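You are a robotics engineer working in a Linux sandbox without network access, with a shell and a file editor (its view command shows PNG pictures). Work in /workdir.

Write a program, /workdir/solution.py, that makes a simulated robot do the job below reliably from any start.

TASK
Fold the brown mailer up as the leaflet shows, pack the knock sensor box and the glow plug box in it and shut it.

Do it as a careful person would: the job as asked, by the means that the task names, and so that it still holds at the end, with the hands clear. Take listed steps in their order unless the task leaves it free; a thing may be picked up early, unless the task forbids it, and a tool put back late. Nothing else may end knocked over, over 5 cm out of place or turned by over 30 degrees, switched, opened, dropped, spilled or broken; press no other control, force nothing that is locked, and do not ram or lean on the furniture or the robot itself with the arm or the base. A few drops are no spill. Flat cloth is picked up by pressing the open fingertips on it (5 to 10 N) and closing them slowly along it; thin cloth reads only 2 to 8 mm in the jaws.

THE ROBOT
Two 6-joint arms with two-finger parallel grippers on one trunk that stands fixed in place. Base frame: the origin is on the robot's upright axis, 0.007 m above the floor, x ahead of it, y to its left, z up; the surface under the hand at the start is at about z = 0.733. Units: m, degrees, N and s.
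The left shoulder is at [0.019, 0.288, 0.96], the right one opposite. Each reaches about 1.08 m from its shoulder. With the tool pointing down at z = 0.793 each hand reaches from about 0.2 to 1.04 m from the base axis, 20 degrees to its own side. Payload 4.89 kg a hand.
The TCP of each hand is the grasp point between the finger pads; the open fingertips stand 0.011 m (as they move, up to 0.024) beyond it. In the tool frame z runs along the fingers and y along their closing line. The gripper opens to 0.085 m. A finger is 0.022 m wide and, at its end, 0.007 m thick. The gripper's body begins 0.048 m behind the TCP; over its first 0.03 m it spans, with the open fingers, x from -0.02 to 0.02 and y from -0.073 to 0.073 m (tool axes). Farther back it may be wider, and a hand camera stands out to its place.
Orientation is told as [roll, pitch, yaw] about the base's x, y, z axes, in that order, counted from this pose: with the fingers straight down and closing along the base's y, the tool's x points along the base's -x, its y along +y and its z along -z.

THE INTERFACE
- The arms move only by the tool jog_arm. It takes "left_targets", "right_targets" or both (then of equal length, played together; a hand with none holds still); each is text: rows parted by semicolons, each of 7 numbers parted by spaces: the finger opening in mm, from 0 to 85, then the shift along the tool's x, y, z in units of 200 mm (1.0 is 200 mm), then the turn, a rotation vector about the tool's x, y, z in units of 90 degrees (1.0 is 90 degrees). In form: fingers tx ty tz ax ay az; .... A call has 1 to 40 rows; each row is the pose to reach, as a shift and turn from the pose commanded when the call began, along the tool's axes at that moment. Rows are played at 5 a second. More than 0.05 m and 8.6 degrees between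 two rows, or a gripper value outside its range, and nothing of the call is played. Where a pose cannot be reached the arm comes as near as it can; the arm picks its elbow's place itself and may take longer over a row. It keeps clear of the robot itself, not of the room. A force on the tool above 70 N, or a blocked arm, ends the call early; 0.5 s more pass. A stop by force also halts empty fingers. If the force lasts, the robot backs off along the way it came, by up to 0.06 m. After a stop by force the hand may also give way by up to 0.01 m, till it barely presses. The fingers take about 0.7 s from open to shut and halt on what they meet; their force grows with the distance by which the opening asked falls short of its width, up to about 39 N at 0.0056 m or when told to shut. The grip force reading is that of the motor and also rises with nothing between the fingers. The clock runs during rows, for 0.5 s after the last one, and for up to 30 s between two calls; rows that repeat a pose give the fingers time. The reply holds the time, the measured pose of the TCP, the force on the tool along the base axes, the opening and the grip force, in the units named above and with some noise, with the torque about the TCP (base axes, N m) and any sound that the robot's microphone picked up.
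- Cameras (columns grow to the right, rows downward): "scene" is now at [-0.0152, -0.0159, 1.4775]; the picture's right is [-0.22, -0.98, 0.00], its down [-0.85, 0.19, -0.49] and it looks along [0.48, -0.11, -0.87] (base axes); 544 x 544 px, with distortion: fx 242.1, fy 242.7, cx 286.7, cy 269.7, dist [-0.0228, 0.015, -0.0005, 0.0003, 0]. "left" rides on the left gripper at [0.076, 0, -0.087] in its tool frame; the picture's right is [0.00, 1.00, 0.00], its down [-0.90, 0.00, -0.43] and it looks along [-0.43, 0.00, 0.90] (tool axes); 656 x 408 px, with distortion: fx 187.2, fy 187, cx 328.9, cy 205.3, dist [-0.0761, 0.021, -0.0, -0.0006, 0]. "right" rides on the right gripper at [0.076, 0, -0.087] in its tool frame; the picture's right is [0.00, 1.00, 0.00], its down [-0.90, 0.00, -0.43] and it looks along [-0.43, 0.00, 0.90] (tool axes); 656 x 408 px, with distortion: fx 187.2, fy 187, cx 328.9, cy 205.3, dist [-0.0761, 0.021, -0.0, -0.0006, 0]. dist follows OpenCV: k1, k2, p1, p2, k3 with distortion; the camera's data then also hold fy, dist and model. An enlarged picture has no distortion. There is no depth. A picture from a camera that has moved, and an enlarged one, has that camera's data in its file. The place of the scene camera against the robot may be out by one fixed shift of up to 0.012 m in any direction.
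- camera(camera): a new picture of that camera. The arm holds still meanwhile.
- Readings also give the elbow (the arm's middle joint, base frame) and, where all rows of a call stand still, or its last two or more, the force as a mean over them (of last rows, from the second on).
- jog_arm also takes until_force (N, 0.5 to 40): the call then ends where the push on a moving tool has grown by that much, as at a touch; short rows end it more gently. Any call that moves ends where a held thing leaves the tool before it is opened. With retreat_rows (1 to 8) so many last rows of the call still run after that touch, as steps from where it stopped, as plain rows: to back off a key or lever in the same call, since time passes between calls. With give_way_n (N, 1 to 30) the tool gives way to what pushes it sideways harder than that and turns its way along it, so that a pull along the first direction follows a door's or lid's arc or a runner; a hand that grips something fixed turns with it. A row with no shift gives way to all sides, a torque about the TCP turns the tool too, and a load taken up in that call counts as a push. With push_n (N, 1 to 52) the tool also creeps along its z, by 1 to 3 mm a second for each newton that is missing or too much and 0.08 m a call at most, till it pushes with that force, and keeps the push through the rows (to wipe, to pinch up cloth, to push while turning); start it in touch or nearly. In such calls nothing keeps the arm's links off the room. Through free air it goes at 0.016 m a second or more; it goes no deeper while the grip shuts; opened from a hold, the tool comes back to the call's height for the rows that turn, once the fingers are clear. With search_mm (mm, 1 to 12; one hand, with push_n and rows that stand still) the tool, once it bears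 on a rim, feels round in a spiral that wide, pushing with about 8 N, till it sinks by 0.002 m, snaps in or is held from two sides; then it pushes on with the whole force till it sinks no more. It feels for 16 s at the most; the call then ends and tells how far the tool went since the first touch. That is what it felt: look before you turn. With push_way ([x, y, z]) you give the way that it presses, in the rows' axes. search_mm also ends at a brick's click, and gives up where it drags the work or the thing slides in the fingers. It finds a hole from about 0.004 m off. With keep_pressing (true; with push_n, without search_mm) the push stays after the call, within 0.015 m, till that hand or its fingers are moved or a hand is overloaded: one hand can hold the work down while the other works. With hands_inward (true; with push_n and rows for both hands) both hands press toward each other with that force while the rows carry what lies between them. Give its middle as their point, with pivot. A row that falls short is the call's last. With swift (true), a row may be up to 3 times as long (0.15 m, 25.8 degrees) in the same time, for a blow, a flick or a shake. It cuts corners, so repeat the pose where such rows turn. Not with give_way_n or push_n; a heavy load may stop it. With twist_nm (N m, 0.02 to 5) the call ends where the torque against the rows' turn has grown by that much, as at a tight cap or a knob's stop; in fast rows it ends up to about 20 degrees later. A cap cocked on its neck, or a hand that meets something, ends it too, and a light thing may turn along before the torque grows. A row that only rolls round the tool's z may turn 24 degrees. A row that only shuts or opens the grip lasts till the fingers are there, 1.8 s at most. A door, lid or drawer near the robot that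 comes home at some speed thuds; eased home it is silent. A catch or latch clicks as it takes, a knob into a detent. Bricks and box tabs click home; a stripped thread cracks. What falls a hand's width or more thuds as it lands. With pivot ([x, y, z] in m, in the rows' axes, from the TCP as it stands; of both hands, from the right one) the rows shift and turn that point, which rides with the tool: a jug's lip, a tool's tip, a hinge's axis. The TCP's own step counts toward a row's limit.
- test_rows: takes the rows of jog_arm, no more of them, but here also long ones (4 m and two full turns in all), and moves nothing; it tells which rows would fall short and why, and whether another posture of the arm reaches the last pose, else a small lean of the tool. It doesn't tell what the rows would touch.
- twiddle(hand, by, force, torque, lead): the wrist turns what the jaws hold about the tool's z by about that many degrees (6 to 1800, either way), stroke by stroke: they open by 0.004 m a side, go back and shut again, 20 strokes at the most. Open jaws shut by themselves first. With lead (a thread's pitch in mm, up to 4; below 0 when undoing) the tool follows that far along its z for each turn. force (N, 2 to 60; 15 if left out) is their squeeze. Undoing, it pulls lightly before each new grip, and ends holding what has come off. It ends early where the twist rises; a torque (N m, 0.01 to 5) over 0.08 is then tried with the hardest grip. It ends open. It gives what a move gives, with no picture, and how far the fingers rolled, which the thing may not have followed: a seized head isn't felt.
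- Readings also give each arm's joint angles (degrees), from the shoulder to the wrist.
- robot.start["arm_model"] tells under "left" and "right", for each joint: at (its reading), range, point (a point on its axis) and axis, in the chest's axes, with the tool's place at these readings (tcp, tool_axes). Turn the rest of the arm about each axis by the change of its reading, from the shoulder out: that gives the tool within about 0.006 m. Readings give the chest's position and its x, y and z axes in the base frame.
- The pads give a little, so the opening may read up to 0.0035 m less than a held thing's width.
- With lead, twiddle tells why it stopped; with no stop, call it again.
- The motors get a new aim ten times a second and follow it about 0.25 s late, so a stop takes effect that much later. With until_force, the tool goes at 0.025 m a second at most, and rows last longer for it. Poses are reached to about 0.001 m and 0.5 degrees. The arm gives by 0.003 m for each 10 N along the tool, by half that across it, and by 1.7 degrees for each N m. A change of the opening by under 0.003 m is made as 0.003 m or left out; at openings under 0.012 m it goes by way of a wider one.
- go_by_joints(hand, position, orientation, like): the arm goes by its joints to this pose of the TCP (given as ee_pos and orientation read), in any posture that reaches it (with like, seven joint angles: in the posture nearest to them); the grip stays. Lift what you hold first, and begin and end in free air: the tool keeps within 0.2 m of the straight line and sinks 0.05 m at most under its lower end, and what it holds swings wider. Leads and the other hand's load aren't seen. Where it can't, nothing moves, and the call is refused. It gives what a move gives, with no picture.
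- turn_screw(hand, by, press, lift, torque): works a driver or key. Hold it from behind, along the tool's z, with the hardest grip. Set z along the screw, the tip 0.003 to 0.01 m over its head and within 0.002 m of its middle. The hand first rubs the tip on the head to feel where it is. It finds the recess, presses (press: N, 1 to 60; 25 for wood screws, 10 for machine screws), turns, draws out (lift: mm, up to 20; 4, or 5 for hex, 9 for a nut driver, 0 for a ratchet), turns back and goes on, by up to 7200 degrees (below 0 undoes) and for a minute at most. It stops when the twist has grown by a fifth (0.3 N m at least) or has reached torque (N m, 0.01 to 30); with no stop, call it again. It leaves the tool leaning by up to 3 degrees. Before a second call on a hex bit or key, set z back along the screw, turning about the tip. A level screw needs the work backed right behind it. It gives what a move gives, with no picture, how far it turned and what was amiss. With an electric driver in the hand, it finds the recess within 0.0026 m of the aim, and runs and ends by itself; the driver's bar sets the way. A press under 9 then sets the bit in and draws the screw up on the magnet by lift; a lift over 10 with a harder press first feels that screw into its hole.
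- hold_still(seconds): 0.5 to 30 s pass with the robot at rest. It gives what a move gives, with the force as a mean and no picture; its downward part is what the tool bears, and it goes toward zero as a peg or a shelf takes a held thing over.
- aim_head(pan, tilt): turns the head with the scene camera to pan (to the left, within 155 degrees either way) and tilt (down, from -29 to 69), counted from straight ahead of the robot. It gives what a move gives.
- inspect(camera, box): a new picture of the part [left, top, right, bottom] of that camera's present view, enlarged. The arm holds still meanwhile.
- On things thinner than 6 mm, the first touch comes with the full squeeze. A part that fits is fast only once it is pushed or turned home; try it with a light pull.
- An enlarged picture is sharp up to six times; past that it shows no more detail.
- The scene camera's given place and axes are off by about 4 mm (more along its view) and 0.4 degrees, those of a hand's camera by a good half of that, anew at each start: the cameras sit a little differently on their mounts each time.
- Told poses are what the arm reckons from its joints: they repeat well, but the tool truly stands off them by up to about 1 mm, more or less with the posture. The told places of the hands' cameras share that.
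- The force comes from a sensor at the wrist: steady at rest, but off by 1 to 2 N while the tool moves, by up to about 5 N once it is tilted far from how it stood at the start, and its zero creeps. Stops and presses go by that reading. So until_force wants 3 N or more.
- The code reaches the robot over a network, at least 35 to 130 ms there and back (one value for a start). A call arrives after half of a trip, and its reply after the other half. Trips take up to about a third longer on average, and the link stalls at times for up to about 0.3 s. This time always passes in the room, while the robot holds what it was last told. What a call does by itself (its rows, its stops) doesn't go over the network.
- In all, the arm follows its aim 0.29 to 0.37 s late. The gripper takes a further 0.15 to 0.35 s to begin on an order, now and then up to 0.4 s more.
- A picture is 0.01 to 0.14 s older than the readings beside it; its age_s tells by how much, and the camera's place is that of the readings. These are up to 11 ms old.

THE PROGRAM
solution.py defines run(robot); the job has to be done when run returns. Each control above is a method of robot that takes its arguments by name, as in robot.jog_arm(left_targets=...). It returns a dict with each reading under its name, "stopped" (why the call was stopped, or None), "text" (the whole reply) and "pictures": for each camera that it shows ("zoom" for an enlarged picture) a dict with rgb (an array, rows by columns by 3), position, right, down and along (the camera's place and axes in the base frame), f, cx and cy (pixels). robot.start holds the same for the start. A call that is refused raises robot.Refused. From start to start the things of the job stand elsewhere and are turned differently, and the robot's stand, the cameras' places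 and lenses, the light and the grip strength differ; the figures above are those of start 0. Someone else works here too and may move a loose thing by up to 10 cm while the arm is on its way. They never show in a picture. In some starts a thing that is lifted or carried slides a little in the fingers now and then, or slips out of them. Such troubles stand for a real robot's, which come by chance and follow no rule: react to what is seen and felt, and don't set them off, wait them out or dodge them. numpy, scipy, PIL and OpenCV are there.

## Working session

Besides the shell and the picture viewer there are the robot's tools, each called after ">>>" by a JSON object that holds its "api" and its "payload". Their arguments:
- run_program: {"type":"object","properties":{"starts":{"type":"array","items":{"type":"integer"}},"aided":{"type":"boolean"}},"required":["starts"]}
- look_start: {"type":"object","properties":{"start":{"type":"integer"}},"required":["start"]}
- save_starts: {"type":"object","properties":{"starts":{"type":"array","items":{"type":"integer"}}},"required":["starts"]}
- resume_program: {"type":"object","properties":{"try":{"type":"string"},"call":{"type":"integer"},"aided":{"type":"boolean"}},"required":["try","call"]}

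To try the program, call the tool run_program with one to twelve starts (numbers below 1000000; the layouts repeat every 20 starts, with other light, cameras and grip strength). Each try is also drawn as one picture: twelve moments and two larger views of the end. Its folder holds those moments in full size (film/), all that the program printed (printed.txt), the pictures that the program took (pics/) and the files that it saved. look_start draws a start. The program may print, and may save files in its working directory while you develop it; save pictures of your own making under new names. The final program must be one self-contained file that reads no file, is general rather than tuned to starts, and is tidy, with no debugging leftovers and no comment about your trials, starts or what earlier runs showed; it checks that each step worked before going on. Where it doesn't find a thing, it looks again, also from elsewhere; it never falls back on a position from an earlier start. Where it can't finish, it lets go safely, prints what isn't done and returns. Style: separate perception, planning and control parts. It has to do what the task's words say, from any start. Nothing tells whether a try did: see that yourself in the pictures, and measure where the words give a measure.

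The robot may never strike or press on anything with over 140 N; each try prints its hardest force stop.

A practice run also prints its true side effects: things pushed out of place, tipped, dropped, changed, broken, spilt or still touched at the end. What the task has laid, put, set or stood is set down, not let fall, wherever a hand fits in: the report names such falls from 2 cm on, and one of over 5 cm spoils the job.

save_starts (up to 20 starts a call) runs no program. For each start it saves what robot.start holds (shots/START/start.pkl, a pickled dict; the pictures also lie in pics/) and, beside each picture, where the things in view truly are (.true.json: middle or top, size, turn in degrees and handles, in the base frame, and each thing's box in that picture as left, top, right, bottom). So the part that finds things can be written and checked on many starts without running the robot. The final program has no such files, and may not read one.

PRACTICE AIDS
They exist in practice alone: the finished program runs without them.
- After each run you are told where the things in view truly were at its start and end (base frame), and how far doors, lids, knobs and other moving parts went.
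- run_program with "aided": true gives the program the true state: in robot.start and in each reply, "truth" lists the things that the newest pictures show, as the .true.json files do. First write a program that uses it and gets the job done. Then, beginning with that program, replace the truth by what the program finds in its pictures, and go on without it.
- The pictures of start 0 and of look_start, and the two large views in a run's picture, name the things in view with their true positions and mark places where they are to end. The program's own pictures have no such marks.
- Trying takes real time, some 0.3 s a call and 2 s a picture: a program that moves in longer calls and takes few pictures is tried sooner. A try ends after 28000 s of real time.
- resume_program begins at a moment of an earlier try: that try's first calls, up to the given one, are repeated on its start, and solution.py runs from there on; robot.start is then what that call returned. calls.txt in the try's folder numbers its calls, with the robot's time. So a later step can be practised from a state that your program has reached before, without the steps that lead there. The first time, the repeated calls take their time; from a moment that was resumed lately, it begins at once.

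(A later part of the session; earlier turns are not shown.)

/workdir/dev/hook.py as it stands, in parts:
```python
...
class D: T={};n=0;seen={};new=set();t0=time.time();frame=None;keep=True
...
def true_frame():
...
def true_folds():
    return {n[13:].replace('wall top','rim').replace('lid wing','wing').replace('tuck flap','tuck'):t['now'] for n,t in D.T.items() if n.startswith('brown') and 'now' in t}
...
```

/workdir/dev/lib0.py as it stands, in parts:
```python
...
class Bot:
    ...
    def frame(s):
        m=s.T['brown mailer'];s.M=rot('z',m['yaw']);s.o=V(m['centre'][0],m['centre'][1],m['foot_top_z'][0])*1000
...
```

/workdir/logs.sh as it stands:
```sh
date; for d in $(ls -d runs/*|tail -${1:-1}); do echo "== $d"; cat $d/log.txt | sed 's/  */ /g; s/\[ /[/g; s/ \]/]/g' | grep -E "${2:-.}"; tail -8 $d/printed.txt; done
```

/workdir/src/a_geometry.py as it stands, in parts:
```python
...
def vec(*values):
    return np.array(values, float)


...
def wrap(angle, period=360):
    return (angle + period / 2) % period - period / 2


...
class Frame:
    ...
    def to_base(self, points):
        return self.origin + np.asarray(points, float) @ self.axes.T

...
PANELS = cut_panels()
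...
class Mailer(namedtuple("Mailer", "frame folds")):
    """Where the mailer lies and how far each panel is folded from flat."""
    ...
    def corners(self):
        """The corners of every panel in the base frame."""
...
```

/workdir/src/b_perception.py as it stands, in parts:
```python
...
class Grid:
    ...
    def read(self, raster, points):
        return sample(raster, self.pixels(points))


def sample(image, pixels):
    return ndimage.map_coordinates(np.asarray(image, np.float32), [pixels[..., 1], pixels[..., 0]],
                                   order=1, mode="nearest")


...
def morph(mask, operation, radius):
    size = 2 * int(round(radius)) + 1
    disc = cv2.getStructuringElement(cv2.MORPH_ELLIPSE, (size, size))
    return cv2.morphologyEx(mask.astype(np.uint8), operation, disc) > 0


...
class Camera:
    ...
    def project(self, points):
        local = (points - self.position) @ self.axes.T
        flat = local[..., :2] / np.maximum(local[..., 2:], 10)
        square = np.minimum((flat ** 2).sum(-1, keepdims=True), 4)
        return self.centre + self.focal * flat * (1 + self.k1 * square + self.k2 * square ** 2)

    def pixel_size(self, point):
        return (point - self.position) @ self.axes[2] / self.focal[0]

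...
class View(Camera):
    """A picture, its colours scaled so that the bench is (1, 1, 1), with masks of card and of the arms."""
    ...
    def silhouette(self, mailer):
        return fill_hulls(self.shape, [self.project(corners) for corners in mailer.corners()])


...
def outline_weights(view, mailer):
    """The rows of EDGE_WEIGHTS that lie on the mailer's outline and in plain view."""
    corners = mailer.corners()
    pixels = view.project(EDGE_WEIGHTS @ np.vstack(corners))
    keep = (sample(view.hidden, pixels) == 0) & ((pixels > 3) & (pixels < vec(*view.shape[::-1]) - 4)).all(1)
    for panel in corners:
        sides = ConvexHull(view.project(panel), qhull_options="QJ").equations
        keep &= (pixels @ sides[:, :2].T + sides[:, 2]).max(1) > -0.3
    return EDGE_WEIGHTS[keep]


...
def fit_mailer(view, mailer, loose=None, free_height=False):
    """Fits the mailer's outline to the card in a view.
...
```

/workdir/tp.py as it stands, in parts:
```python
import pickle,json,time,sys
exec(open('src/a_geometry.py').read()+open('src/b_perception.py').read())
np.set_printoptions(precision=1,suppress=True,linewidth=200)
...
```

>>> {"api": "run_program", "payload": {"starts": [22,27,32,36,28], "aided": true}}

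```text
start 22: the program crashed; ended at 24 s after 16 calls; force stops 0; side effects: return box right inner is still touched; return box left inner is still touched; picture: runs/039_start22/film.png
truly, at the start (base frame, m): brown mailer middle [0.435, -0.027, 0.75], turned -122.0 degrees; knock sensor box middle [0.472, -0.336, 0.758], turned -69.0 degrees; brown mailer inside top [0.438, -0.029, 0.752], turned -122.0 degrees; glow plug box middle [0.497, 0.257, 0.759], turned 68.0 degrees; brown mailer right lid wing middle [0.529, -0.205, 0.75], turned to 0.0 degrees (shut 90.0, open 0.0); brown mailer right back ear middle [0.449, -0.166, 0.75], turned to 0.0 degrees (shut 90.0, open 0.0); brown mailer lid middle [0.582, -0.12, 0.75], turned to -0.0 degrees (shut 90.0, open 0.0); brown mailer back wall middle [0.509, -0.074, 0.75], turned to -0.0 degrees (shut 90.0, open 0.0); brown mailer tuck flap middle [0.652, -0.164, 0.75], turned to -0.0 degrees (shut 90.0, open 0.0); brown mailer right outer wall middle [0.37, -0.128, 0.75], turned to -0.0 degrees (shut 90.0, open 0.0); brown mailer right wall top middle [0.352, -0.158, 0.75], turned to 0.0 degrees (shut 90.0, open 0.0); brown mailer right inner wall middle [0.333, -0.187, 0.75], turned to 0.0 degrees (shut 90.0, open 0.0); brown mailer left inner wall middle [0.536, 0.133, 0.75], turned to 0.0 degrees (shut 90.0, open 0.0); brown mailer left lid wing middle [0.636, -0.036, 0.75], turned to 0.0 degrees (shut 90.0, open 0.0); leaflet middle [0.806, 0.0, 0.881], turned -90.0 degrees; brown mailer left back ear middle [0.567, 0.02, 0.75], turned to 0.0 degrees (shut 90.0, open 0.0)
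truly, at the end (base frame, m): brown mailer middle [0.424, -0.017, 0.75], turned -113.0 degrees; knock sensor box middle [0.472, -0.336, 0.758], turned -69.0 degrees; brown mailer inside top [0.428, -0.019, 0.752], turned -113.0 degrees; glow plug box middle [0.497, 0.257, 0.759], turned 68.0 degrees; brown mailer right inner wall middle [0.35, -0.191, 0.75], turned to 0.0 degrees (shut 90.0, open 0.0); brown mailer left inner wall middle [0.498, 0.157, 0.75], turned to 0.1 degrees (shut 90.0, open 0.0); brown mailer left wall top middle [0.485, 0.125, 0.75], turned to -0.1 degrees (shut 90.0, open 0.0); brown mailer right wall top middle [0.363, -0.16, 0.75], turned to -0.0 degrees (shut 90.0, open 0.0); brown mailer left outer wall middle [0.471, 0.093, 0.75], turned to 0.0 degrees (shut 90.0, open 0.0); brown mailer right outer wall middle [0.377, -0.128, 0.75], turned to 0.0 degrees (shut 90.0, open 0.0); brown mailer left front ear middle [0.387, 0.118, 0.75], turned to 0.0 degrees (shut 90.0, open 0.0); brown mailer right back ear middle [0.46, -0.152, 0.75], turned to 0.0 degrees (shut 90.0, open 0.0); brown mailer right front ear middle [0.301, -0.084, 0.75], turned to 0.0 degrees (shut 90.0, open 0.0); brown mailer left back ear middle [0.547, 0.05, 0.75], turned to 0.0 degrees (shut 90.0, open 0.0); brown mailer right lid wing middle [0.545, -0.178, 0.75], turned to 0.0 degrees (shut 90.0, open 0.0); brown mailer left lid wing middle [0.624, 0.007, 0.75], turned to 0.0 degrees (shut 90.0, open 0.0)
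truly, parts that move: brown mailer right lid wing turns from 90 (shut) to 0 (open) degrees: 0 at the start, 0 to 0 on the way, 0 at the end; brown mailer right back ear turns from 90 (shut) to 0 (open) degrees: 0 at the start, 0 to 0 on the way, 0 at the end; brown mailer lid turns from 90 (shut) to 0 (open) degrees: -0 at the start, -0 to -0 on the way, -0 at the end; brown mailer back wall turns from 90 (shut) to 0 (open) degrees: -0 at the start, -0 to -0 on the way, -0 at the end; brown mailer tuck flap turns from 90 (shut) to 0 (open) degrees: -0 at the start, -0 to -0 on the way, -0 at the end; brown mailer right outer wall turns from 90 (shut) to 0 (open) degrees: -0 at the start, -0 to -0 on the way, 0 at the end; brown mailer right wall top turns from 90 (shut) to 0 (open) degrees: 0 at the start, -0.1 to 0 on the way, -0 at the end; brown mailer right inner wall turns from 90 (shut) to 0 (open) degrees: 0 at the start, 0 to 0.1 on the way, 0 at the end
Traceback (most recent call last):
  File "solution.py", line 708, in run
    A.move(paths,step=5,until_force=20);log('slid to %s %.0f'%(fr[-1].origin[:2],fr[-1].yaw))
    ~~~~~~^^^^^^^^^^^^^^^^^^^^^^^^^^^^^
  File "solution.py", line 609, in move
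    raise Trouble(f"the arm stopped: {reply['stopped'] or 'out of reach'}")
<run_path>.Trouble: the arm stopped: stopped in row 14 (right hand): the force on the tool changed by as much as was asked; the commanded pose now lies on the row's line, as far along as the tool got

start 27: the program crashed; ended at 7 s after 6 calls; force stops 0; side effects: none; picture: runs/039_start27/film.png
truly, at the start (base frame, m): brown mailer middle [0.728, 0.071, 0.747], turned -37.0 degrees; knock sensor box middle [0.793, -0.299, 0.754], turned -10.0 degrees; brown mailer inside top [0.731, 0.074, 0.748], turned -37.0 degrees; glow plug box middle [0.61, 0.31, 0.756], turned -40.0 degrees; brown mailer left lid wing middle [0.753, 0.271, 0.747], turned to 0.0 degrees (shut 90.0, open 0.0); brown mailer left back ear middle [0.692, 0.207, 0.747], turned to 0.0 degrees (shut 90.0, open 0.0); caliper pad middle [0.785, -0.444, 0.793], turned -83.0 degrees; brown mailer right front ear middle [0.764, -0.064, 0.747], turned to -0.0 degrees (shut 90.0, open 0.0); brown mailer left inner wall middle [0.577, 0.185, 0.747], turned to 0.0 degrees (shut 90.0, open 0.0); brown mailer left wall top middle [0.604, 0.164, 0.747], turned to 0.0 degrees (shut 90.0, open 0.0); caliper pad middle [0.849, -0.436, 0.793], turned 97.0 degrees; brown mailer left outer wall middle [0.632, 0.143, 0.747], turned to -0.0 degrees (shut 90.0, open 0.0); pad holder middle [0.817, -0.44, 0.757], turned -83.0 degrees; brown mailer front wall middle [0.676, 0.001, 0.747], turned to 0.0 degrees (shut 90.0, open 0.0); brown mailer lid middle [0.833, 0.211, 0.747], turned to -0.0 degrees (shut 90.0, open 0.0); brown mailer tuck flap middle [0.883, 0.277, 0.747], turned to -0.0 degrees (shut 90.0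, open 0.0)
truly, at the end (base frame, m): brown mailer middle [0.728, 0.071, 0.747], turned -37.0 degrees; knock sensor box middle [0.793, -0.299, 0.754], turned -10.0 degrees; brown mailer inside top [0.731, 0.074, 0.748], turned -37.0 degrees; glow plug box middle [0.61, 0.31, 0.756], turned -40.0 degrees; brown mailer back wall middle [0.781, 0.142, 0.747], turned to -0.0 degrees (shut 90.0, open 0.0); brown mailer right back ear middle [0.868, 0.075, 0.747], turned to 0.0 degrees (shut 90.0, open 0.0); brown mailer left back ear middle [0.692, 0.207, 0.747], turned to 0.0 degrees (shut 90.0, open 0.0); brown mailer right outer wall middle [0.824, -0.001, 0.747], turned to -0.0 degrees (shut 90.0, open 0.0); brown mailer front wall middle [0.676, 0.001, 0.747], turned to 0.0 degrees (shut 90.0, open 0.0); brown mailer left outer wall middle [0.632, 0.143, 0.747], turned to -0.0 degrees (shut 90.0, open 0.0); brown mailer lid middle [0.833, 0.211, 0.747], turned to -0.0 degrees (shut 90.0, open 0.0); brown mailer right wall top middle [0.852, -0.022, 0.747], turned to 0.0 degrees (shut 90.0, open 0.0); brown mailer left wall top middle [0.604, 0.164, 0.747], turned to 0.0 degrees (shut 90.0, open 0.0); brown mailer right front ear middle [0.764, -0.064, 0.747], turned to -0.0 degrees (shut 90.0, open 0.0); brown mailer left front ear middle [0.588, 0.068, 0.747], turned to -0.0 degrees (shut 90.0, open 0.0); brown mailer right lid wing middle [0.913, 0.151, 0.747], turned to 0.0 degrees (shut 90.0, open 0.0)
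truly, parts that move: brown mailer left lid wing turns from 90 (shut) to 0 (open) degrees: 0 at the start, 0 to 0 on the way, 0 at the end; brown mailer left back ear turns from 90 (shut) to 0 (open) degrees: 0 at the start, 0 to 0 on the way, 0 at the end; brown mailer right front ear turns from 90 (shut) to 0 (open) degrees: -0 at the start, -0 to -0 on the way, -0 at the end; brown mailer left inner wall turns from 90 (shut) to 0 (open) degrees: 0 at the start, 0 to 0 on the way, 0 at the end; brown mailer left wall top turns from 90 (shut) to 0 (open) degrees: 0 at the start, 0 to 0 on the way, 0 at the end; brown mailer left outer wall turns from 90 (shut) to 0 (open) degrees: -0 at the start, -0 to -0 on the way, -0 at the end; brown mailer front wall turns from 90 (shut) to 0 (open) degrees: 0 at the start, 0 to 0 on the way, 0 at the end; brown mailer lid turns from 90 (shut) to 0 (open) degrees: -0 at the start, -0 to -0 on the way, -0 at the end
Traceback (most recent call last):
  File "solution.py", line 699, in run
    A.move({'right':[Pose(F.to_base(MIDDLE)+(0,0,280),tool(cam),85)]},wait=2*(cam!=180))
    ~~~~~~^^^^^^^^^^^^^^^^^^^^^^^^^^^^^^^^^^^^^^^^^^^^^^^^^^^^^^^^^^^^^^^^^^^^^^^^^^^^^^
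  File "solution.py", line 609, in move
    raise Trouble(f"the arm stopped: {reply['stopped'] or 'out of reach'}")
<run_path>.Trouble: the arm stopped: out of reach

start 32: the program crashed; ended at 23 s after 16 calls; force stops 0; side effects: return box right front ear is still touched; return box flap is still touched; picture: runs/039_start32/film.png
truly, at the start (base frame, m): brown mailer middle [0.511, -0.116, 0.751], turned -7.0 degrees; knock sensor box middle [0.575, -0.298, 0.758], turned 163.0 degrees; brown mailer inside top [0.511, -0.112, 0.752], turned -7.0 degrees; glow plug box middle [0.533, 0.229, 0.76], turned -14.0 degrees; brown mailer tuck flap middle [0.54, 0.139, 0.751], turned to -0.0 degrees (shut 90.0, open 0.0); brown mailer lid middle [0.531, 0.057, 0.751], turned to -0.0 degrees (shut 90.0, open 0.0); brown mailer right lid wing middle [0.631, 0.046, 0.751], turned to 0.0 degrees (shut 90.0, open 0.0); brown mailer left lid wing middle [0.431, 0.069, 0.751], turned to 0.0 degrees (shut 90.0, open 0.0); brown mailer back wall middle [0.521, -0.029, 0.751], turned to -0.0 degrees (shut 90.0, open 0.0); brown mailer right back ear middle [0.63, -0.043, 0.751], turned to 0.0 degrees (shut 90.0, open 0.0); brown mailer left back ear middle [0.412, -0.018, 0.751], turned to 0.0 degrees (shut 90.0, open 0.0); caliper pad middle [0.581, -0.545, 0.797], turned 95.0 degrees; leaflet middle [0.904, -0.488, 0.882], turned -85.0 degrees; caliper pad middle [0.517, -0.55, 0.797], turned -85.0 degrees; pad holder middle [0.549, -0.548, 0.761], turned -85.0 degrees; brown mailer right outer wall middle [0.63, -0.13, 0.751], turned to -0.0 degrees (shut 90.0, open 0.0)
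truly, at the end (base frame, m): brown mailer middle [0.492, -0.108, 0.751], turned -19.0 degrees; knock sensor box middle [0.575, -0.298, 0.758], turned 163.0 degrees; brown mailer inside top [0.493, -0.104, 0.752], turned -19.0 degrees; glow plug box middle [0.533, 0.229, 0.76], turned -14.0 degrees; brown mailer right front ear middle [0.567, -0.225, 0.751], turned to -0.0 degrees (shut 90.0, open 0.0); brown mailer tuck flap middle [0.576, 0.135, 0.751], turned to 0.0 degrees (shut 90.0, open 0.0); brown mailer right outer wall middle [0.605, -0.147, 0.751], turned to 0.0 degrees (shut 90.0, open 0.0); brown mailer lid middle [0.549, 0.057, 0.751], turned to -0.0 degrees (shut 90.0, open 0.0); brown mailer right wall top middle [0.638, -0.158, 0.751], turned to -0.0 degrees (shut 90.0, open 0.0); brown mailer front wall middle [0.463, -0.191, 0.751], turned to -0.0 degrees (shut 90.0, open 0.0); brown mailer left lid wing middle [0.454, 0.09, 0.751], turned to 0.0 degrees (shut 90.0, open 0.0); brown mailer right inner wall middle [0.67, -0.169, 0.751], turned to -0.0 degrees (shut 90.0, open 0.0); brown mailer right lid wing middle [0.643, 0.025, 0.751], turned to 0.0 degrees (shut 90.0, open 0.0); brown mailer right back ear middle [0.624, -0.062, 0.751], turned to 0.0 degrees (shut 90.0, open 0.0); brown mailer back wall middle [0.52, -0.024, 0.751], turned to -0.0 degrees (shut 90.0, open 0.0); brown mailer left back ear middle [0.416, 0.01, 0.751], turned to 0.0 degrees (shut 90.0, open 0.0)
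truly, parts that move: brown mailer tuck flap turns from 90 (shut) to 0 (open) degrees: -0 at the start, -0 to -0 on the way, 0 at the end; brown mailer lid turns from 90 (shut) to 0 (open) degrees: -0 at the start, -0 to -0 on the way, -0 at the end; brown mailer right lid wing turns from 90 (shut) to 0 (open) degrees: 0 at the start, 0 to 0 on the way, 0 at the end; brown mailer left lid wing turns from 90 (shut) to 0 (open) degrees: 0 at the start, 0 to 0 on the way, 0 at the end; brown mailer back wall turns from 90 (shut) to 0 (open) degrees: -0 at the start, -0 to -0 on the way, -0 at the end; brown mailer right back ear turns from 90 (shut) to 0 (open) degrees: 0 at the start, 0 to 0 on the way, 0 at the end; brown mailer left back ear turns from 90 (shut) to 0 (open) degrees: 0 at the start, 0 to 0 on the way, 0 at the end; brown mailer right outer wall turns from 90 (shut) to 0 (open) degrees: -0 at the start, -0 to -0 on the way, 0 at the end
Traceback (most recent call last):
  File "solution.py", line 708, in run
    A.move(paths,step=5,until_force=20);log('slid to %s %.0f'%(fr[-1].origin[:2],fr[-1].yaw))
    ~~~~~~^^^^^^^^^^^^^^^^^^^^^^^^^^^^^
  File "solution.py", line 609, in move
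    raise Trouble(f"the arm stopped: {reply['stopped'] or 'out of reach'}")
<run_path>.Trouble: the arm stopped: stopped in row 14 (left hand): the force on the tool changed by as much as was asked; the commanded pose now lies on the row's line, as far along as the tool got

start 36: the program ran to its end; ended at 77 s after 41 calls; force stops 0; side effects: none; picture: runs/039_start36/film.png
truly, at the start (base frame, m): brown mailer middle [0.551, 0.053, 0.735], turned -124.0 degrees; knock sensor box middle [0.495, -0.313, 0.742], turned 77.0 degrees; brown mailer inside top [0.555, 0.05, 0.736], turned -124.0 degrees; glow plug box middle [0.778, 0.305, 0.744], turned -28.0 degrees; brown mailer left inner wall middle [0.658, 0.209, 0.735], turned to 0.0 degrees (shut 90.0, open 0.0); brown mailer left wall top middle [0.639, 0.18, 0.735], turned to 0.0 degrees (shut 90.0, open 0.0); brown mailer left front ear middle [0.542, 0.192, 0.735], turned to -0.0 degrees (shut 90.0, open 0.0); brown mailer left outer wall middle [0.619, 0.152, 0.735], turned to -0.0 degrees (shut 90.0, open 0.0); brown mailer left back ear middle [0.685, 0.095, 0.735], turned to 0.0 degrees (shut 90.0, open 0.0); lift table pump lever middle [0.721, 0.684, 1.01], turned to -0.0 degrees (shut 0.0, open 28.0); brown mailer right inner wall middle [0.445, -0.104, 0.735], turned to 0.0 degrees (shut 90.0, open 0.0); brown mailer right back ear middle [0.561, -0.087, 0.735], turned to 0.0 degrees (shut 90.0, open 0.0); brown mailer right wall top middle [0.464, -0.075, 0.735], turned to 0.0 degrees (shut 90.0, open 0.0); brown mailer right lid wing middle [0.639, -0.129, 0.735], turned to 0.0 degrees (shut 90.0, open 0.0); brown mailer right outer wall middle [0.484, -0.047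, 0.735], turned to -0.0 degrees (shut 90.0, open 0.0); caliper pad middle [0.532, -0.456, 0.781], turned -94.0 degrees
truly, at the end (base frame, m): brown mailer middle [0.517, 0.002, 0.735], turned -90.0 degrees; knock sensor box middle [0.495, -0.313, 0.742], turned 77.0 degrees; brown mailer inside top [0.521, 0.002, 0.737], turned -90.0 degrees; glow plug box middle [0.778, 0.305, 0.744], turned -28.0 degrees; brown mailer back wall middle [0.606, 0.002, 0.735], turned to 0.0 degrees (shut 90.0, open 0.0); brown mailer front wall middle [0.464, 0.002, 0.766], turned to 95.0 degrees (shut 90.0, open 0.0); brown mailer left back ear middle [0.604, 0.112, 0.735], turned to 0.0 degrees (shut 90.0, open 0.0); brown mailer left outer wall middle [0.518, 0.122, 0.735], turned to 0.0 degrees (shut 90.0, open 0.0); brown mailer left front ear middle [0.446, 0.105, 0.767], turned to -44.3 degrees (shut 90.0, open 0.0); brown mailer lid middle [0.692, 0.002, 0.735], turned to -0.0 degrees (shut 90.0, open 0.0); brown mailer right front ear middle [0.446, -0.1, 0.767], turned to -44.3 degrees (shut 90.0, open 0.0); brown mailer left wall top middle [0.518, 0.157, 0.735], turned to -0.1 degrees (shut 90.0, open 0.0); brown mailer right back ear middle [0.604, -0.108, 0.735], turned to 0.0 degrees (shut 90.0, open 0.0); brown mailer left lid wing middle [0.693, 0.102, 0.735], turned to 0.0 degrees (shut 90.0, open 0.0); brown mailer right outer wall middle [0.517, -0.118, 0.735], turned to 0.0 degrees (shut 90.0, open 0.0); brown mailer left inner wall middle [0.518, 0.191, 0.735], turned to 0.1 degrees (shut 90.0, open 0.0)
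truly, parts that move: brown mailer left inner wall turns from 90 (shut) to 0 (open) degrees: 0 at the start, 0 to 0.1 on the way, 0.1 at the end; brown mailer left wall top turns from 90 (shut) to 0 (open) degrees: 0 at the start, -0.1 to 0 on the way, -0.1 at the end; brown mailer left front ear turns from 90 (shut) to 0 (open) degrees: -0 at the start, -78.9 to -0 on the way, -44.3 at the end; brown mailer left outer wall turns from 90 (shut) to 0 (open) degrees: -0 at the start, -0 to -0 on the way, 0 at the end; brown mailer left back ear turns from 90 (shut) to 0 (open) degrees: 0 at the start, 0 to 0 on the way, 0 at the end; lift table pump lever turns from 0 (shut) to 28 (open) degrees: -0 at the start, -0 to -0 on the way, -0 at the end; brown mailer right inner wall turns from 90 (shut) to 0 (open) degrees: 0 at the start, 0 to 0.1 on the way, 0.1 at the end; brown mailer right back ear turns from 90 (shut) to 0 (open) degrees: 0 at the start, 0 to 0 on the way, 0 at the end

start 28: the program ran to its end; ended at 76 s after 41 calls; force stops 0; side effects: none; picture: runs/039_start28/film.png
truly, at the start (base frame, m): brown mailer middle [0.509, -0.02, 0.738], turned -66.0 degrees; knock sensor box middle [0.393, -0.31, 0.745], turned 142.0 degrees; brown mailer inside top [0.513, -0.019, 0.74], turned -66.0 degrees; glow plug box middle [0.465, 0.264, 0.747], turned -14.0 degrees; brown mailer right inner wall middle [0.586, -0.193, 0.738], turned to 0.0 degrees (shut 90.0, open 0.0); brown mailer right wall top middle [0.572, -0.162, 0.738], turned to 0.0 degrees (shut 90.0, open 0.0); brown mailer right outer wall middle [0.558, -0.13, 0.738], turned to -0.0 degrees (shut 90.0, open 0.0); brown mailer right front ear middle [0.475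, -0.156, 0.738], turned to -0.0 degrees (shut 90.0, open 0.0); brown mailer left lid wing middle [0.628, 0.142, 0.738], turned to 0.0 degrees (shut 90.0, open 0.0); brown mailer right back ear middle [0.633, -0.085, 0.738], turned to 0.0 degrees (shut 90.0, open 0.0); brown mailer left back ear middle [0.544, 0.115, 0.738], turned to 0.0 degrees (shut 90.0, open 0.0); caliper pad middle [0.473, -0.543, 0.784], turned 84.0 degrees; brown mailer left inner wall middle [0.432, 0.153, 0.738], turned to -0.0 degrees (shut 90.0, open 0.0); brown mailer left wall top middle [0.446, 0.121, 0.738], turned to -0.0 degrees (shut 90.0, open 0.0); lift table pump lever middle [0.647, 0.595, 1.013], turned to -0.0 degrees (shut 0.0, open 28.0); brown mailer left outer wall middle [0.46, 0.089, 0.738], turned to -0.0 degrees (shut 90.0, open 0.0)
truly, at the end (base frame, m): brown mailer middle [0.482, -0.001, 0.738], turned -89.0 degrees; knock sensor box middle [0.393, -0.31, 0.745], turned 142.0 degrees; brown mailer inside top [0.486, -0.001, 0.739], turned -89.0 degrees; glow plug box middle [0.465, 0.264, 0.747], turned -14.0 degrees; brown mailer back wall middle [0.57, 0.001, 0.738], turned to 0.0 degrees (shut 90.0, open 0.0); brown mailer front wall middle [0.428, -0.002, 0.769], turned to 95.2 degrees (shut 90.0, open 0.0); brown mailer left back ear middle [0.566, 0.111, 0.738], turned to 0.0 degrees (shut 90.0, open 0.0); brown mailer left outer wall middle [0.479, 0.119, 0.738], turned to 0.0 degrees (shut 90.0, open 0.0); brown mailer left front ear middle [0.408, 0.1, 0.77], turned to -44.4 degrees (shut 90.0, open 0.0); brown mailer lid middle [0.656, 0.002, 0.738], turned to -0.0 degrees (shut 90.0, open 0.0); brown mailer right front ear middle [0.412, -0.105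, 0.77], turned to -44.4 degrees (shut 90.0, open 0.0); brown mailer left wall top middle [0.478, 0.154, 0.738], turned to -0.1 degrees (shut 90.0, open 0.0); brown mailer right back ear middle [0.57, -0.109, 0.738], turned to 0.0 degrees (shut 90.0, open 0.0); brown mailer left lid wing middle [0.654, 0.103, 0.738], turned to 0.0 degrees (shut 90.0, open 0.0); brown mailer right outer wall middle [0.484, -0.121, 0.738], turned to 0.0 degrees (shut 90.0, open 0.0); brown mailer left inner wall middle [0.478, 0.188, 0.738], turned to 0.1 degrees (shut 90.0, open 0.0)
truly, parts that move: brown mailer right inner wall turns from 90 (shut) to 0 (open) degrees: 0 at the start, 0 to 0.1 on the way, 0 at the end; brown mailer right wall top turns from 90 (shut) to 0 (open) degrees: 0 at the start, -0.1 to 0 on the way, -0 at the end; brown mailer right outer wall turns from 90 (shut) to 0 (open) degrees: -0 at the start, -0 to -0 on the way, 0 at the end; brown mailer right front ear turns from 90 (shut) to 0 (open) degrees: -0 at the start, -78.9 to -0 on the way, -44.4 at the end; brown mailer left lid wing turns from 90 (shut) to 0 (open) degrees: 0 at the start, 0 to 0 on the way, 0 at the end; brown mailer right back ear turns from 90 (shut) to 0 (open) degrees: 0 at the start, 0 to 0 on the way, 0 at the end; brown mailer left back ear turns from 90 (shut) to 0 (open) degrees: 0 at the start, 0 to 0 on the way, 0 at the end; brown mailer left inner wall turns from 90 (shut) to 0 (open) degrees: -0 at the start, -0 to 0.1 on the way, 0.1 at the end
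```

```bash
cd /workdir && sh logs.sh 5
```

```text
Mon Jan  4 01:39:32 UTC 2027
== runs/039_start22
parked #1 x=434 y=-27 yaw=-122
looked #12
pressed #15 L(-189 -1 2.3)F(-1 -0 12) R(189 0 2.2)F(-1 -2 10)
 >> #16 ['stopped in row 14 (right hand): the force on the tool changed by as much as was asked; the commanded']
  File "solution.py", line 708, in run
    A.move(paths,step=5,until_force=20);log('slid to %s %.0f'%(fr[-1].origin[:2],fr[-1].yaw))
    ~~~~~~^^^^^^^^^^^^^^^^^^^^^^^^^^^^^
  File "solution.py", line 609, in move
    raise Trouble(f"the arm stopped: {reply['stopped'] or 'out of reach'}")
<run_path>.Trouble: the arm stopped: stopped in row 14 (right hand): the force on the tool changed by as much as was asked; the commanded pose now lies on the row's line, as far along as the tool got
== runs/039_start27
parked #1 x=728 y=71 yaw=-37
 >> #6 ['right hand out of reach, approached as far as the arm can: row 16 (row 16: joint 3 at its end (1 is ']
  File "solution.py", line 699, in run
    A.move({'right':[Pose(F.to_base(MIDDLE)+(0,0,280),tool(cam),85)]},wait=2*(cam!=180))
    ~~~~~~^^^^^^^^^^^^^^^^^^^^^^^^^^^^^^^^^^^^^^^^^^^^^^^^^^^^^^^^^^^^^^^^^^^^^^^^^^^^^^
  File "solution.py", line 609, in move
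    raise Trouble(f"the arm stopped: {reply['stopped'] or 'out of reach'}")
<run_path>.Trouble: the arm stopped: out of reach
== runs/039_start28
parked #1 x=509 y=-20 yaw=-66
looked #12
pressed #15 L(-190 -0 1.7)F(1 -1 12) R(190 1 2.2)F(-1 -1 10)
slid to [482.3 0.] -90 #16 L(-194 6 2.9)F(1 -5 14) R(186 -15 3.0)F(2 3 11) x=488 y=-5 yaw=-86
pressed #20 L(-189 -0 1.9)F(-1 -0 12) R(190 0 2.0)F(-1 -2 11)
slid to [482.3 0.] -90 #21 L(-190 0 1.6)F(2 -5 14) R(190 -2 2.2)F(2 3 9) x=483 y=-2 yaw=-89
held #25 L(-12 39 8.0)F(-1 5 39) R(32 -142 60.4)
edge #28 R(30 -130 0.9)F(0 -10 4)
lifted #29 R(30 -66 63.8)F(1 -5 9) fw=91
off #30 R(29 -136 20.0) fw=44
166 #33 R(29 -18 18.4)F(2 -12 24) fw=162 lfe=-79 rfe=-79
 130 [-0.5 1.8 0.1] 129.6
 110 [-0.1 0.8 -0.4] 109.7
 100 [-0.6 0.9 0.3] 99.6
 90 [-0.5 0.8 0.] 95.2
 80 [-0.3 0.8 -0.2] 95.2
off #39 R(29 -87 90.4) fw=95 lfe=-44 rfe=-44
== runs/039_start32
parked #1 x=511 y=-116 yaw=-7
looked #12
pressed #15 L(-35 257 3.4)F(1 -0 11) R(110 -85 2.9)F(-2 -1 12)
 >> #16 ['stopped in row 14 (left hand): the force on the tool changed by as much as was asked; the commanded ']
  File "solution.py", line 708, in run
    A.move(paths,step=5,until_force=20);log('slid to %s %.0f'%(fr[-1].origin[:2],fr[-1].yaw))
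    ~~~~~~^^^^^^^^^^^^^^^^^^^^^^^^^^^^^
  File "solution.py", line 609, in move
    raise Trouble(f"the arm stopped: {reply['stopped'] or 'out of reach'}")
<run_path>.Trouble: the arm stopped: stopped in row 14 (left hand): the force on the tool changed by as much as was asked; the commanded pose now lies on the row's line, as far along as the tool got
== runs/039_start36
parked #1 x=551 y=53 yaw=-124
looked #12
pressed #15 L(-190 0 1.9)F(0 -1 12) R(189 1 1.8)F(0 2 9)
slid to [517.5 0.] -90 #16 L(-181 -16 3.0)F(-3 6 15) R(198 10 2.7)F(-2 -4 11) x=522 y=9 yaw=-95
pressed #20 L(-190 1 1.9)F(-1 -0 10) R(190 -0 1.8)F(1 -2 11)
slid to [517.5 0.] -90 #21 L(-189 -2 3.0)F(-3 5 12) R(191 1 2.8)F(-2 -4 13) x=518 y=2 yaw=-91
held #25 L(-13 40 7.9)F(-1 3 43) R(31 -141 60.8)
edge #28 R(30 -130 0.0)F(0 -10 3)
lifted #29 R(29 -68 63.7)F(-0 -3 9) fw=90
off #30 R(29 -137 20.2) fw=44
166 #33 R(29 -18 17.9)F(2 -8 23) fw=162 lfe=-79 rfe=-79
 130 [-0.8 1.1 -0.2] 129.1
 110 [-0.1 0.5 -0.] 108.8
 100 [-0.3 0.1 0.3] 99.1
 90 [-0.1 0.2 0.2] 95.0
 80 [0.2 0.1 0.] 95.0
off #39 R(29 -88 90.3) fw=95 lfe=-44 rfe=-44
```

```bash
cd /workdir; cat > tq.py <<'E'
import pickle,glob,time,sys
exec(''.join(open(f).read() for f in sorted(glob.glob('src/[a-z]_*.py')))+open('dev/hook.py').read())
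def load(f):
    d=pickle.load(open(f,'rb'));d['P']['rgb']=cv2.imdecode(d['P']['rgb'],1);D.T,D.new=d['T'],d['new']
    if D.T: d['true']=Mailer(true_frame(),true_folds())
    return d
def draw(v,P,m=None,extra=()):
    im=P['rgb'].copy();im[v.hidden]=im[v.hidden]//2+np.array([0,0,100],'u1')
    im[v.card&~morph(v.card,cv2.MORPH_ERODE,1)]=(255,0,0)
    pts=list(extra)
    if m is not None: pts+=list(outline_weights(v,m)@np.vstack(m.corners()))
    for p in (v.project(np.array(pts)) if pts else []): cv2.circle(im,(int(round(p[0])),int(round(p[1]))),1,(0,160,0),-1)
    return im[...,::-1]
def sheet(ims,cols,w,f='v/a.png'):
    ims=[cv2.resize(i,(w,int(w*i.shape[0]/i.shape[1])),interpolation=cv2.INTER_AREA) for i in ims];h=max(i.shape[0] for i in ims)
    ims=[np.pad(i,((0,h-i.shape[0]),(0,0),(0,0))) for i in ims];ims+=[ims[0]*0]*(-len(ims)%cols)
    cv2.imwrite(f,np.vstack([np.hstack(ims[i:i+cols]) for i in range(0,len(ims),cols)]))
def err(f,t): return '(%.1f %.1f %.1f %.1f)'%(*(f.origin-t.origin),wrap(f.yaw-t.yaw))
E
cat > t1.py <<'E'
from tq import *
ims=[]
for r in sorted(glob.glob('runs/03[79]*')):
    fs=sorted(glob.glob(r+'/p*.pkl'));txt=r[-7:]
    for f in fs:
        d=load(f)
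        if f==fs[1] or d['cam']!='scene':
            t0=time.time();v=View(d['P'],d['sph']);m,q=fit_mailer(v,d['true'],free_height=True);txt+=' %s q%.2f'%(err(m.frame,d['true'].frame),q)
            if r.endswith('36') and len(ims)<3: ims.append(draw(v,d['P'],m))
    print(txt,'%.1fs'%(time.time()-t0))
    for n,t in d['T'].items():
        if 'lift' in n: print('   ',n,t['centre'],t.get('size'),t.get('foot_top_z'))
sheet(ims,3,600)
E
python3 t1.py
```

```text
start34 (-4.5 1.2 -9.2 0.5) q0.51 (-4.6 0.4 -0.4 0.0) q0.54 (-3.3 0.0 2.4 -0.1) q0.59 (2.7 -0.4 -2.5 -0.2) q0.40 (2.1 -0.2 2.5 -0.0) q0.61 0.1s
    lift table pump lever [0.579, 0.609, 1.014] None None
    lift table release valve [0.701, 0.638, 0.832] None None
start22 (-10.6 1.4 -2.8 0.1) q0.61 (-1.4 3.5 -3.9 -0.4) q0.40 (-0.1 3.5 -1.2 -0.4) q0.42 (1.4 0.6 -4.9 -0.4) q0.35 (1.3 0.8 -1.3 -0.5) q0.44 0.1s
    lift table release valve [0.632, 0.709, 0.844] None None
start27 (8.7 2.1 -9.3 -0.0) q0.79 0.2s
start28 (3.9 -0.4 -16.2 0.0) q0.60 (-5.5 3.0 0.7 -0.4) q0.36 (-4.4 2.5 2.9 -0.3) q0.39 (4.0 -0.6 -0.3 -0.3) q0.37 (4.1 -0.3 2.9 -0.3) q0.41 0.1s
    lift table pump lever [0.647, 0.595, 1.013] None None
start32 (-8.5 0.5 -7.4 -0.1) q0.51 (-3.6 -6.6 -6.8 -0.5) q0.41 (-2.0 -6.4 -4.0 -0.3) q0.59 (1.0 4.9 -9.0 -0.3) q0.49 (0.8 5.3 -4.5 -0.3) q0.75 0.1s
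    lift table pump lever [0.539, 0.605, 1.026] None None
    lift table release valve [0.655, 0.653, 0.844] None None
start36 (1.9 -2.8 -11.2 -0.4) q0.80 (-0.0 0.0 -0.0 -0.0) q0.24 (-0.8 -1.5 -3.3 -0.2) q0.41 (0.1 0.8 -8.2 -0.1) q0.33 (0.7 1.4 -3.0 -0.3) q0.44 0.2s
    lift table pump lever [0.721, 0.684, 1.01] None None
```

View /workdir/v/a.png

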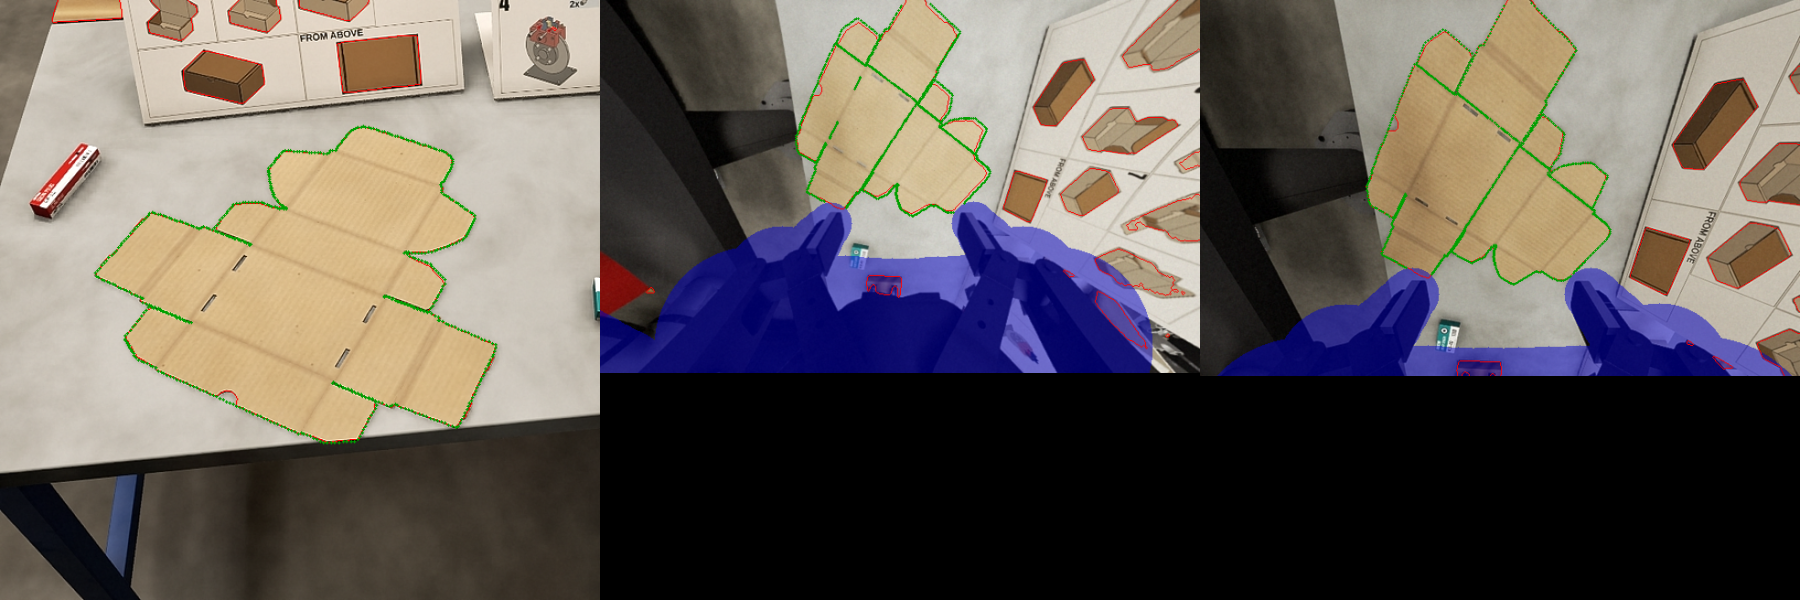

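```bash
cd /workdir && python3 - <<'E'
s=open('src/b_perception.py').read()
s=s.replace('''                                   order=1, mode="nearest")''','''                                   output=float, order=1, mode="nearest")''')
s=s.replace('''    keep = (sample(view.hidden, pixels) == 0) & ((pixels > 3) & (pixels < vec(*view.shape[::-1]) - 4)).all(1)
''','''    solid = morph(view.silhouette(mailer), cv2.MORPH_CLOSE, 4 / view.pixel_size(mailer.frame.origin))
    keep = ((sample(morph(solid, cv2.MORPH_ERODE, 2), pixels) < 0.5) & (sample(view.hidden, pixels) == 0)
            & ((pixels > 3) & (pixels < vec(*view.shape[::-1]) - 4)).all(1))
''')
open('src/b_perception.py','w').write(s)
E
cat > t2.py <<'E'
from tq import *
acc=0;n=0
Y,X=np.mgrid[300:-135:-.5,0:235:.5]
for f in sorted(glob.glob('runs/03[79]*/p*.pkl')):
    d=load(f)
    if d['cam']=='scene' or 'dist' in d['P']: continue
    v=View(d['P'],d['sph']);m,q=fit_mailer(v,d['true'],free_height=False)
    for s in(1,-1):
        px=v.project(m.frame.to_base(np.dstack([s*X,Y,X*0+3])));ok=(sample(v.hidden,px)==0)&(px[...,1]>2)
        acc=acc+sample(v.card,px)*ok;n=n+ok
im=cv2.cvtColor((acc/np.maximum(n,1)*255).astype('u1'),cv2.COLOR_GRAY2BGR);im=cv2.resize(im,None,fx=2,fy=2)
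for p in PANELS.values(): cv2.polylines(im,[np.round([(x*4+.5,(300-y)*4+.5) for x,y in p.outline]).astype('i4')],True,(0,0,255),1)
cv2.imwrite('v/a.png',cv2.rotate(im,cv2.ROTATE_90_CLOCKWISE))
c=max(cv2.findContours((acc/np.maximum(n,1)>.5).astype('u1'),cv2.RETR_EXTERNAL,cv2.CHAIN_APPROX_NONE)[0],key=len)
print([(x/2,300-y/2) for x,y in cv2.approxPolyDP(c,1.3,True)[:,0].tolist()])
E
python3 t1.py | grep start; python3 t2.py
```

```text
start34 (-4.0 1.2 -10.2 0.5) q0.98 (-4.4 0.5 -1.4 0.0) q0.93 (-3.3 0.0 2.0 -0.1) q0.96 (2.7 -0.5 -3.2 -0.2) q0.80 (2.2 -0.2 2.3 -0.0) q0.97 0.1s
start22 (-9.9 1.3 -4.0 0.1) q0.97 (-1.5 3.6 -5.1 -0.5) q0.96 (-0.3 3.4 -1.7 -0.4) q0.97 (1.3 0.8 -5.9 -0.3) q0.92 (1.3 1.0 -1.7 -0.5) q0.97 0.1s
start27 (9.4 2.1 -9.9 -0.0) q0.98 0.1s
start28 (5.1 -0.3 -17.7 0.1) q0.99 (-5.5 2.6 0.2 -0.4) q0.95 (-4.5 2.4 2.6 -0.3) q0.97 (3.7 -0.2 -1.2 -0.3) q0.96 (3.9 0.0 2.2 -0.3) q0.97 0.1s
start32 (-8.2 0.4 -8.0 -0.1) q0.97 (-3.3 -6.5 -8.0 -0.5) q0.86 (-2.2 -6.4 -4.2 -0.3) q0.96 (0.8 4.8 -10.1 -0.3) q0.90 (0.9 5.2 -4.8 -0.2) q0.96 0.1s
start36 (2.2 -2.8 -11.6 -0.5) q0.99 (-2.5 -1.7 -8.5 -0.3) q0.93 (-1.0 -1.8 -3.8 -0.2) q0.97 (0.4 1.6 -9.1 -0.1) q0.85 (0.8 1.7 -3.5 -0.3) q0.97 0.1s
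[(0.0, 284.5), (0.0, -108.5), (6.0, -110.0), (12.0, -118.0), (15.5, -119.0), (80.5, -118.5), (89.5, -116.0), (100.0, -116.0), (113.0, -114.5), (132.0, -104.0), (136.0, -100.5), (137.0, -97.0), (137.0, -66.5), (135.0, -60.0), (136.5, -58.0), (147.5, -57.5), (150.5, -56.5), (153.5, -53.5), (213.0, -51.0), (217.0, -49.5), (218.0, -47.0), (218.0, -41.0), (220.5, -35.0), (220.5, -21.5), (218.0, -14.0), (218.5, 15.0), (221.0, 23.5), (221.0, 37.5), (218.5, 44.0), (218.5, 48.0), (215.5, 51.0), (207.0, 52.0), (200.0, 51.5), (156.0, 53.5), (149.5, 57.5), (138.5, 58.0), (135.5, 60.0), (137.0, 74.5), (136.5, 99.5), (135.0, 102.0), (113.5, 114.5), (88.5, 117.0), (84.5, 120.5), (84.5, 122.5), (86.0, 124.0), (97.5, 129.5), (111.5, 142.0), (119.5, 152.0), (129.0, 166.5), (130.0, 169.0), (130.0, 199.5), (129.0, 202.5), (121.0, 206.5), (83.0, 219.5), (77.5, 223.5), (77.0, 227.0), (72.0, 231.5), (72.0, 259.5), (70.5, 270.0), (67.0, 276.5), (59.0, 283.0), (51.5, 285.0)]
```

View /workdir/v/a.png

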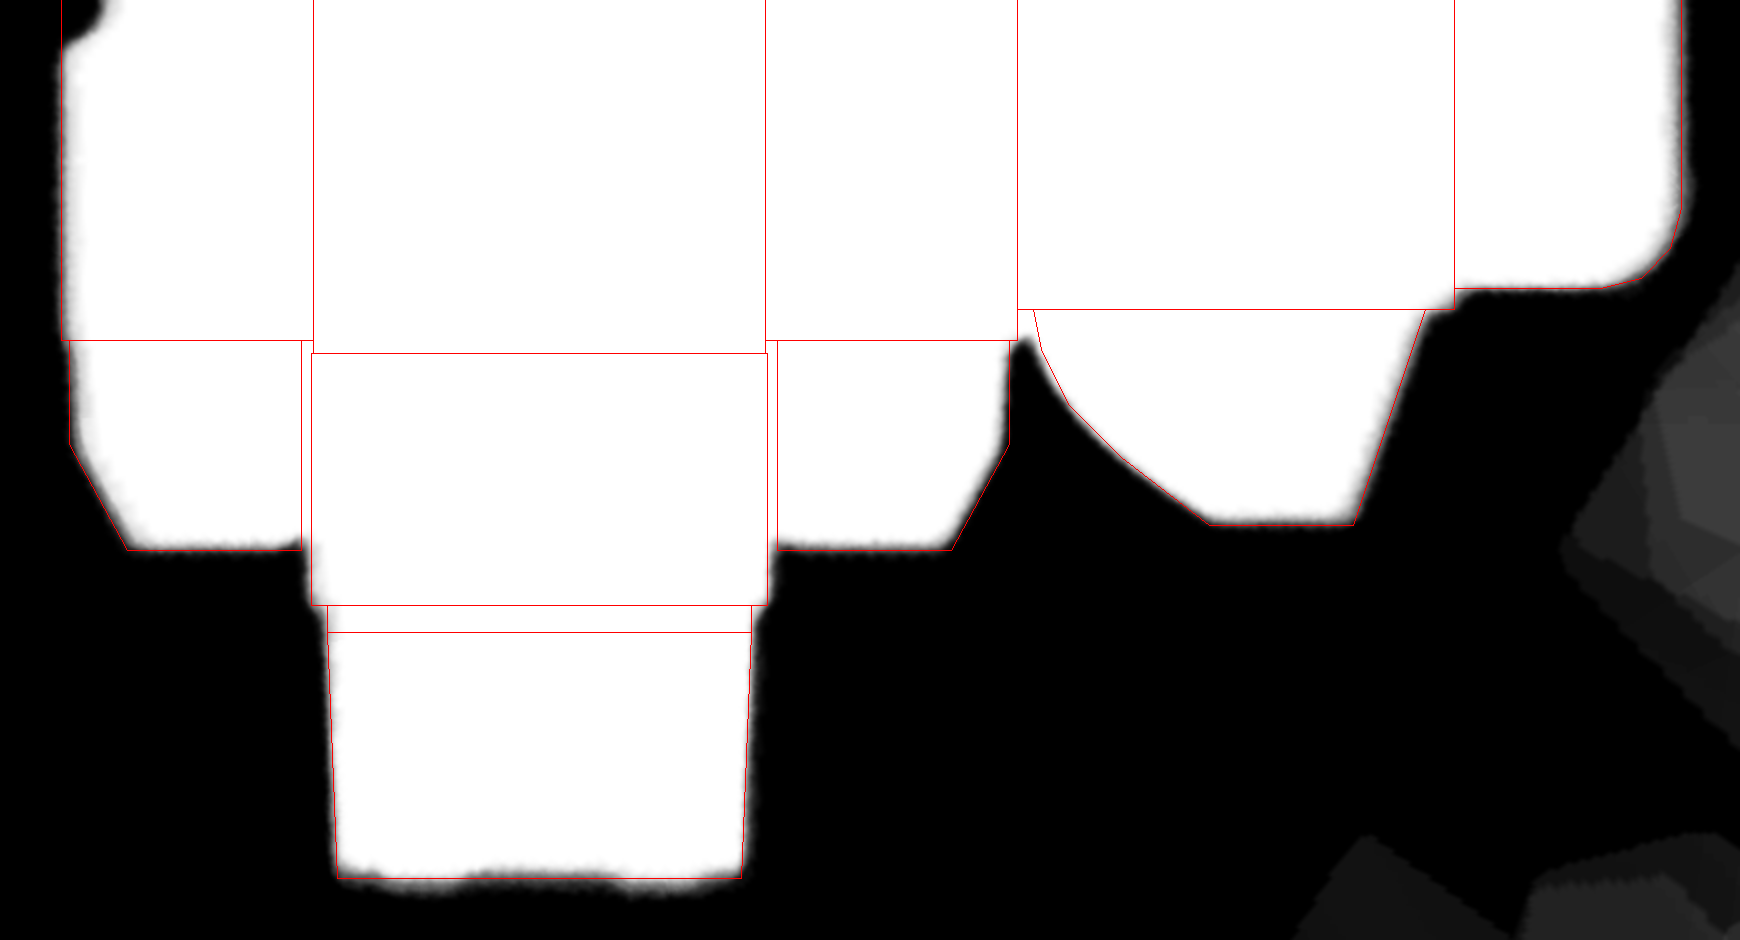

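```bash
cd /workdir && cat > t3.py <<'E'
from tq import *
ims=[];im2=[];im3=[]
for r in sorted(glob.glob('runs/03[79]*')):
    fs=sorted(glob.glob(r+'/p*.pkl'))
    ims.append(load(fs[0])['P']['rgb'][...,::-1]);im2.append(load(fs[2])['P']['rgb'][130:410,130:410,::-1]);im3.append(load(fs[3])['P']['rgb'][130:410,130:410,::-1])
sheet(ims+im2+im3,6,300)
E
python3 t3.py
```

```text
(no output)
```

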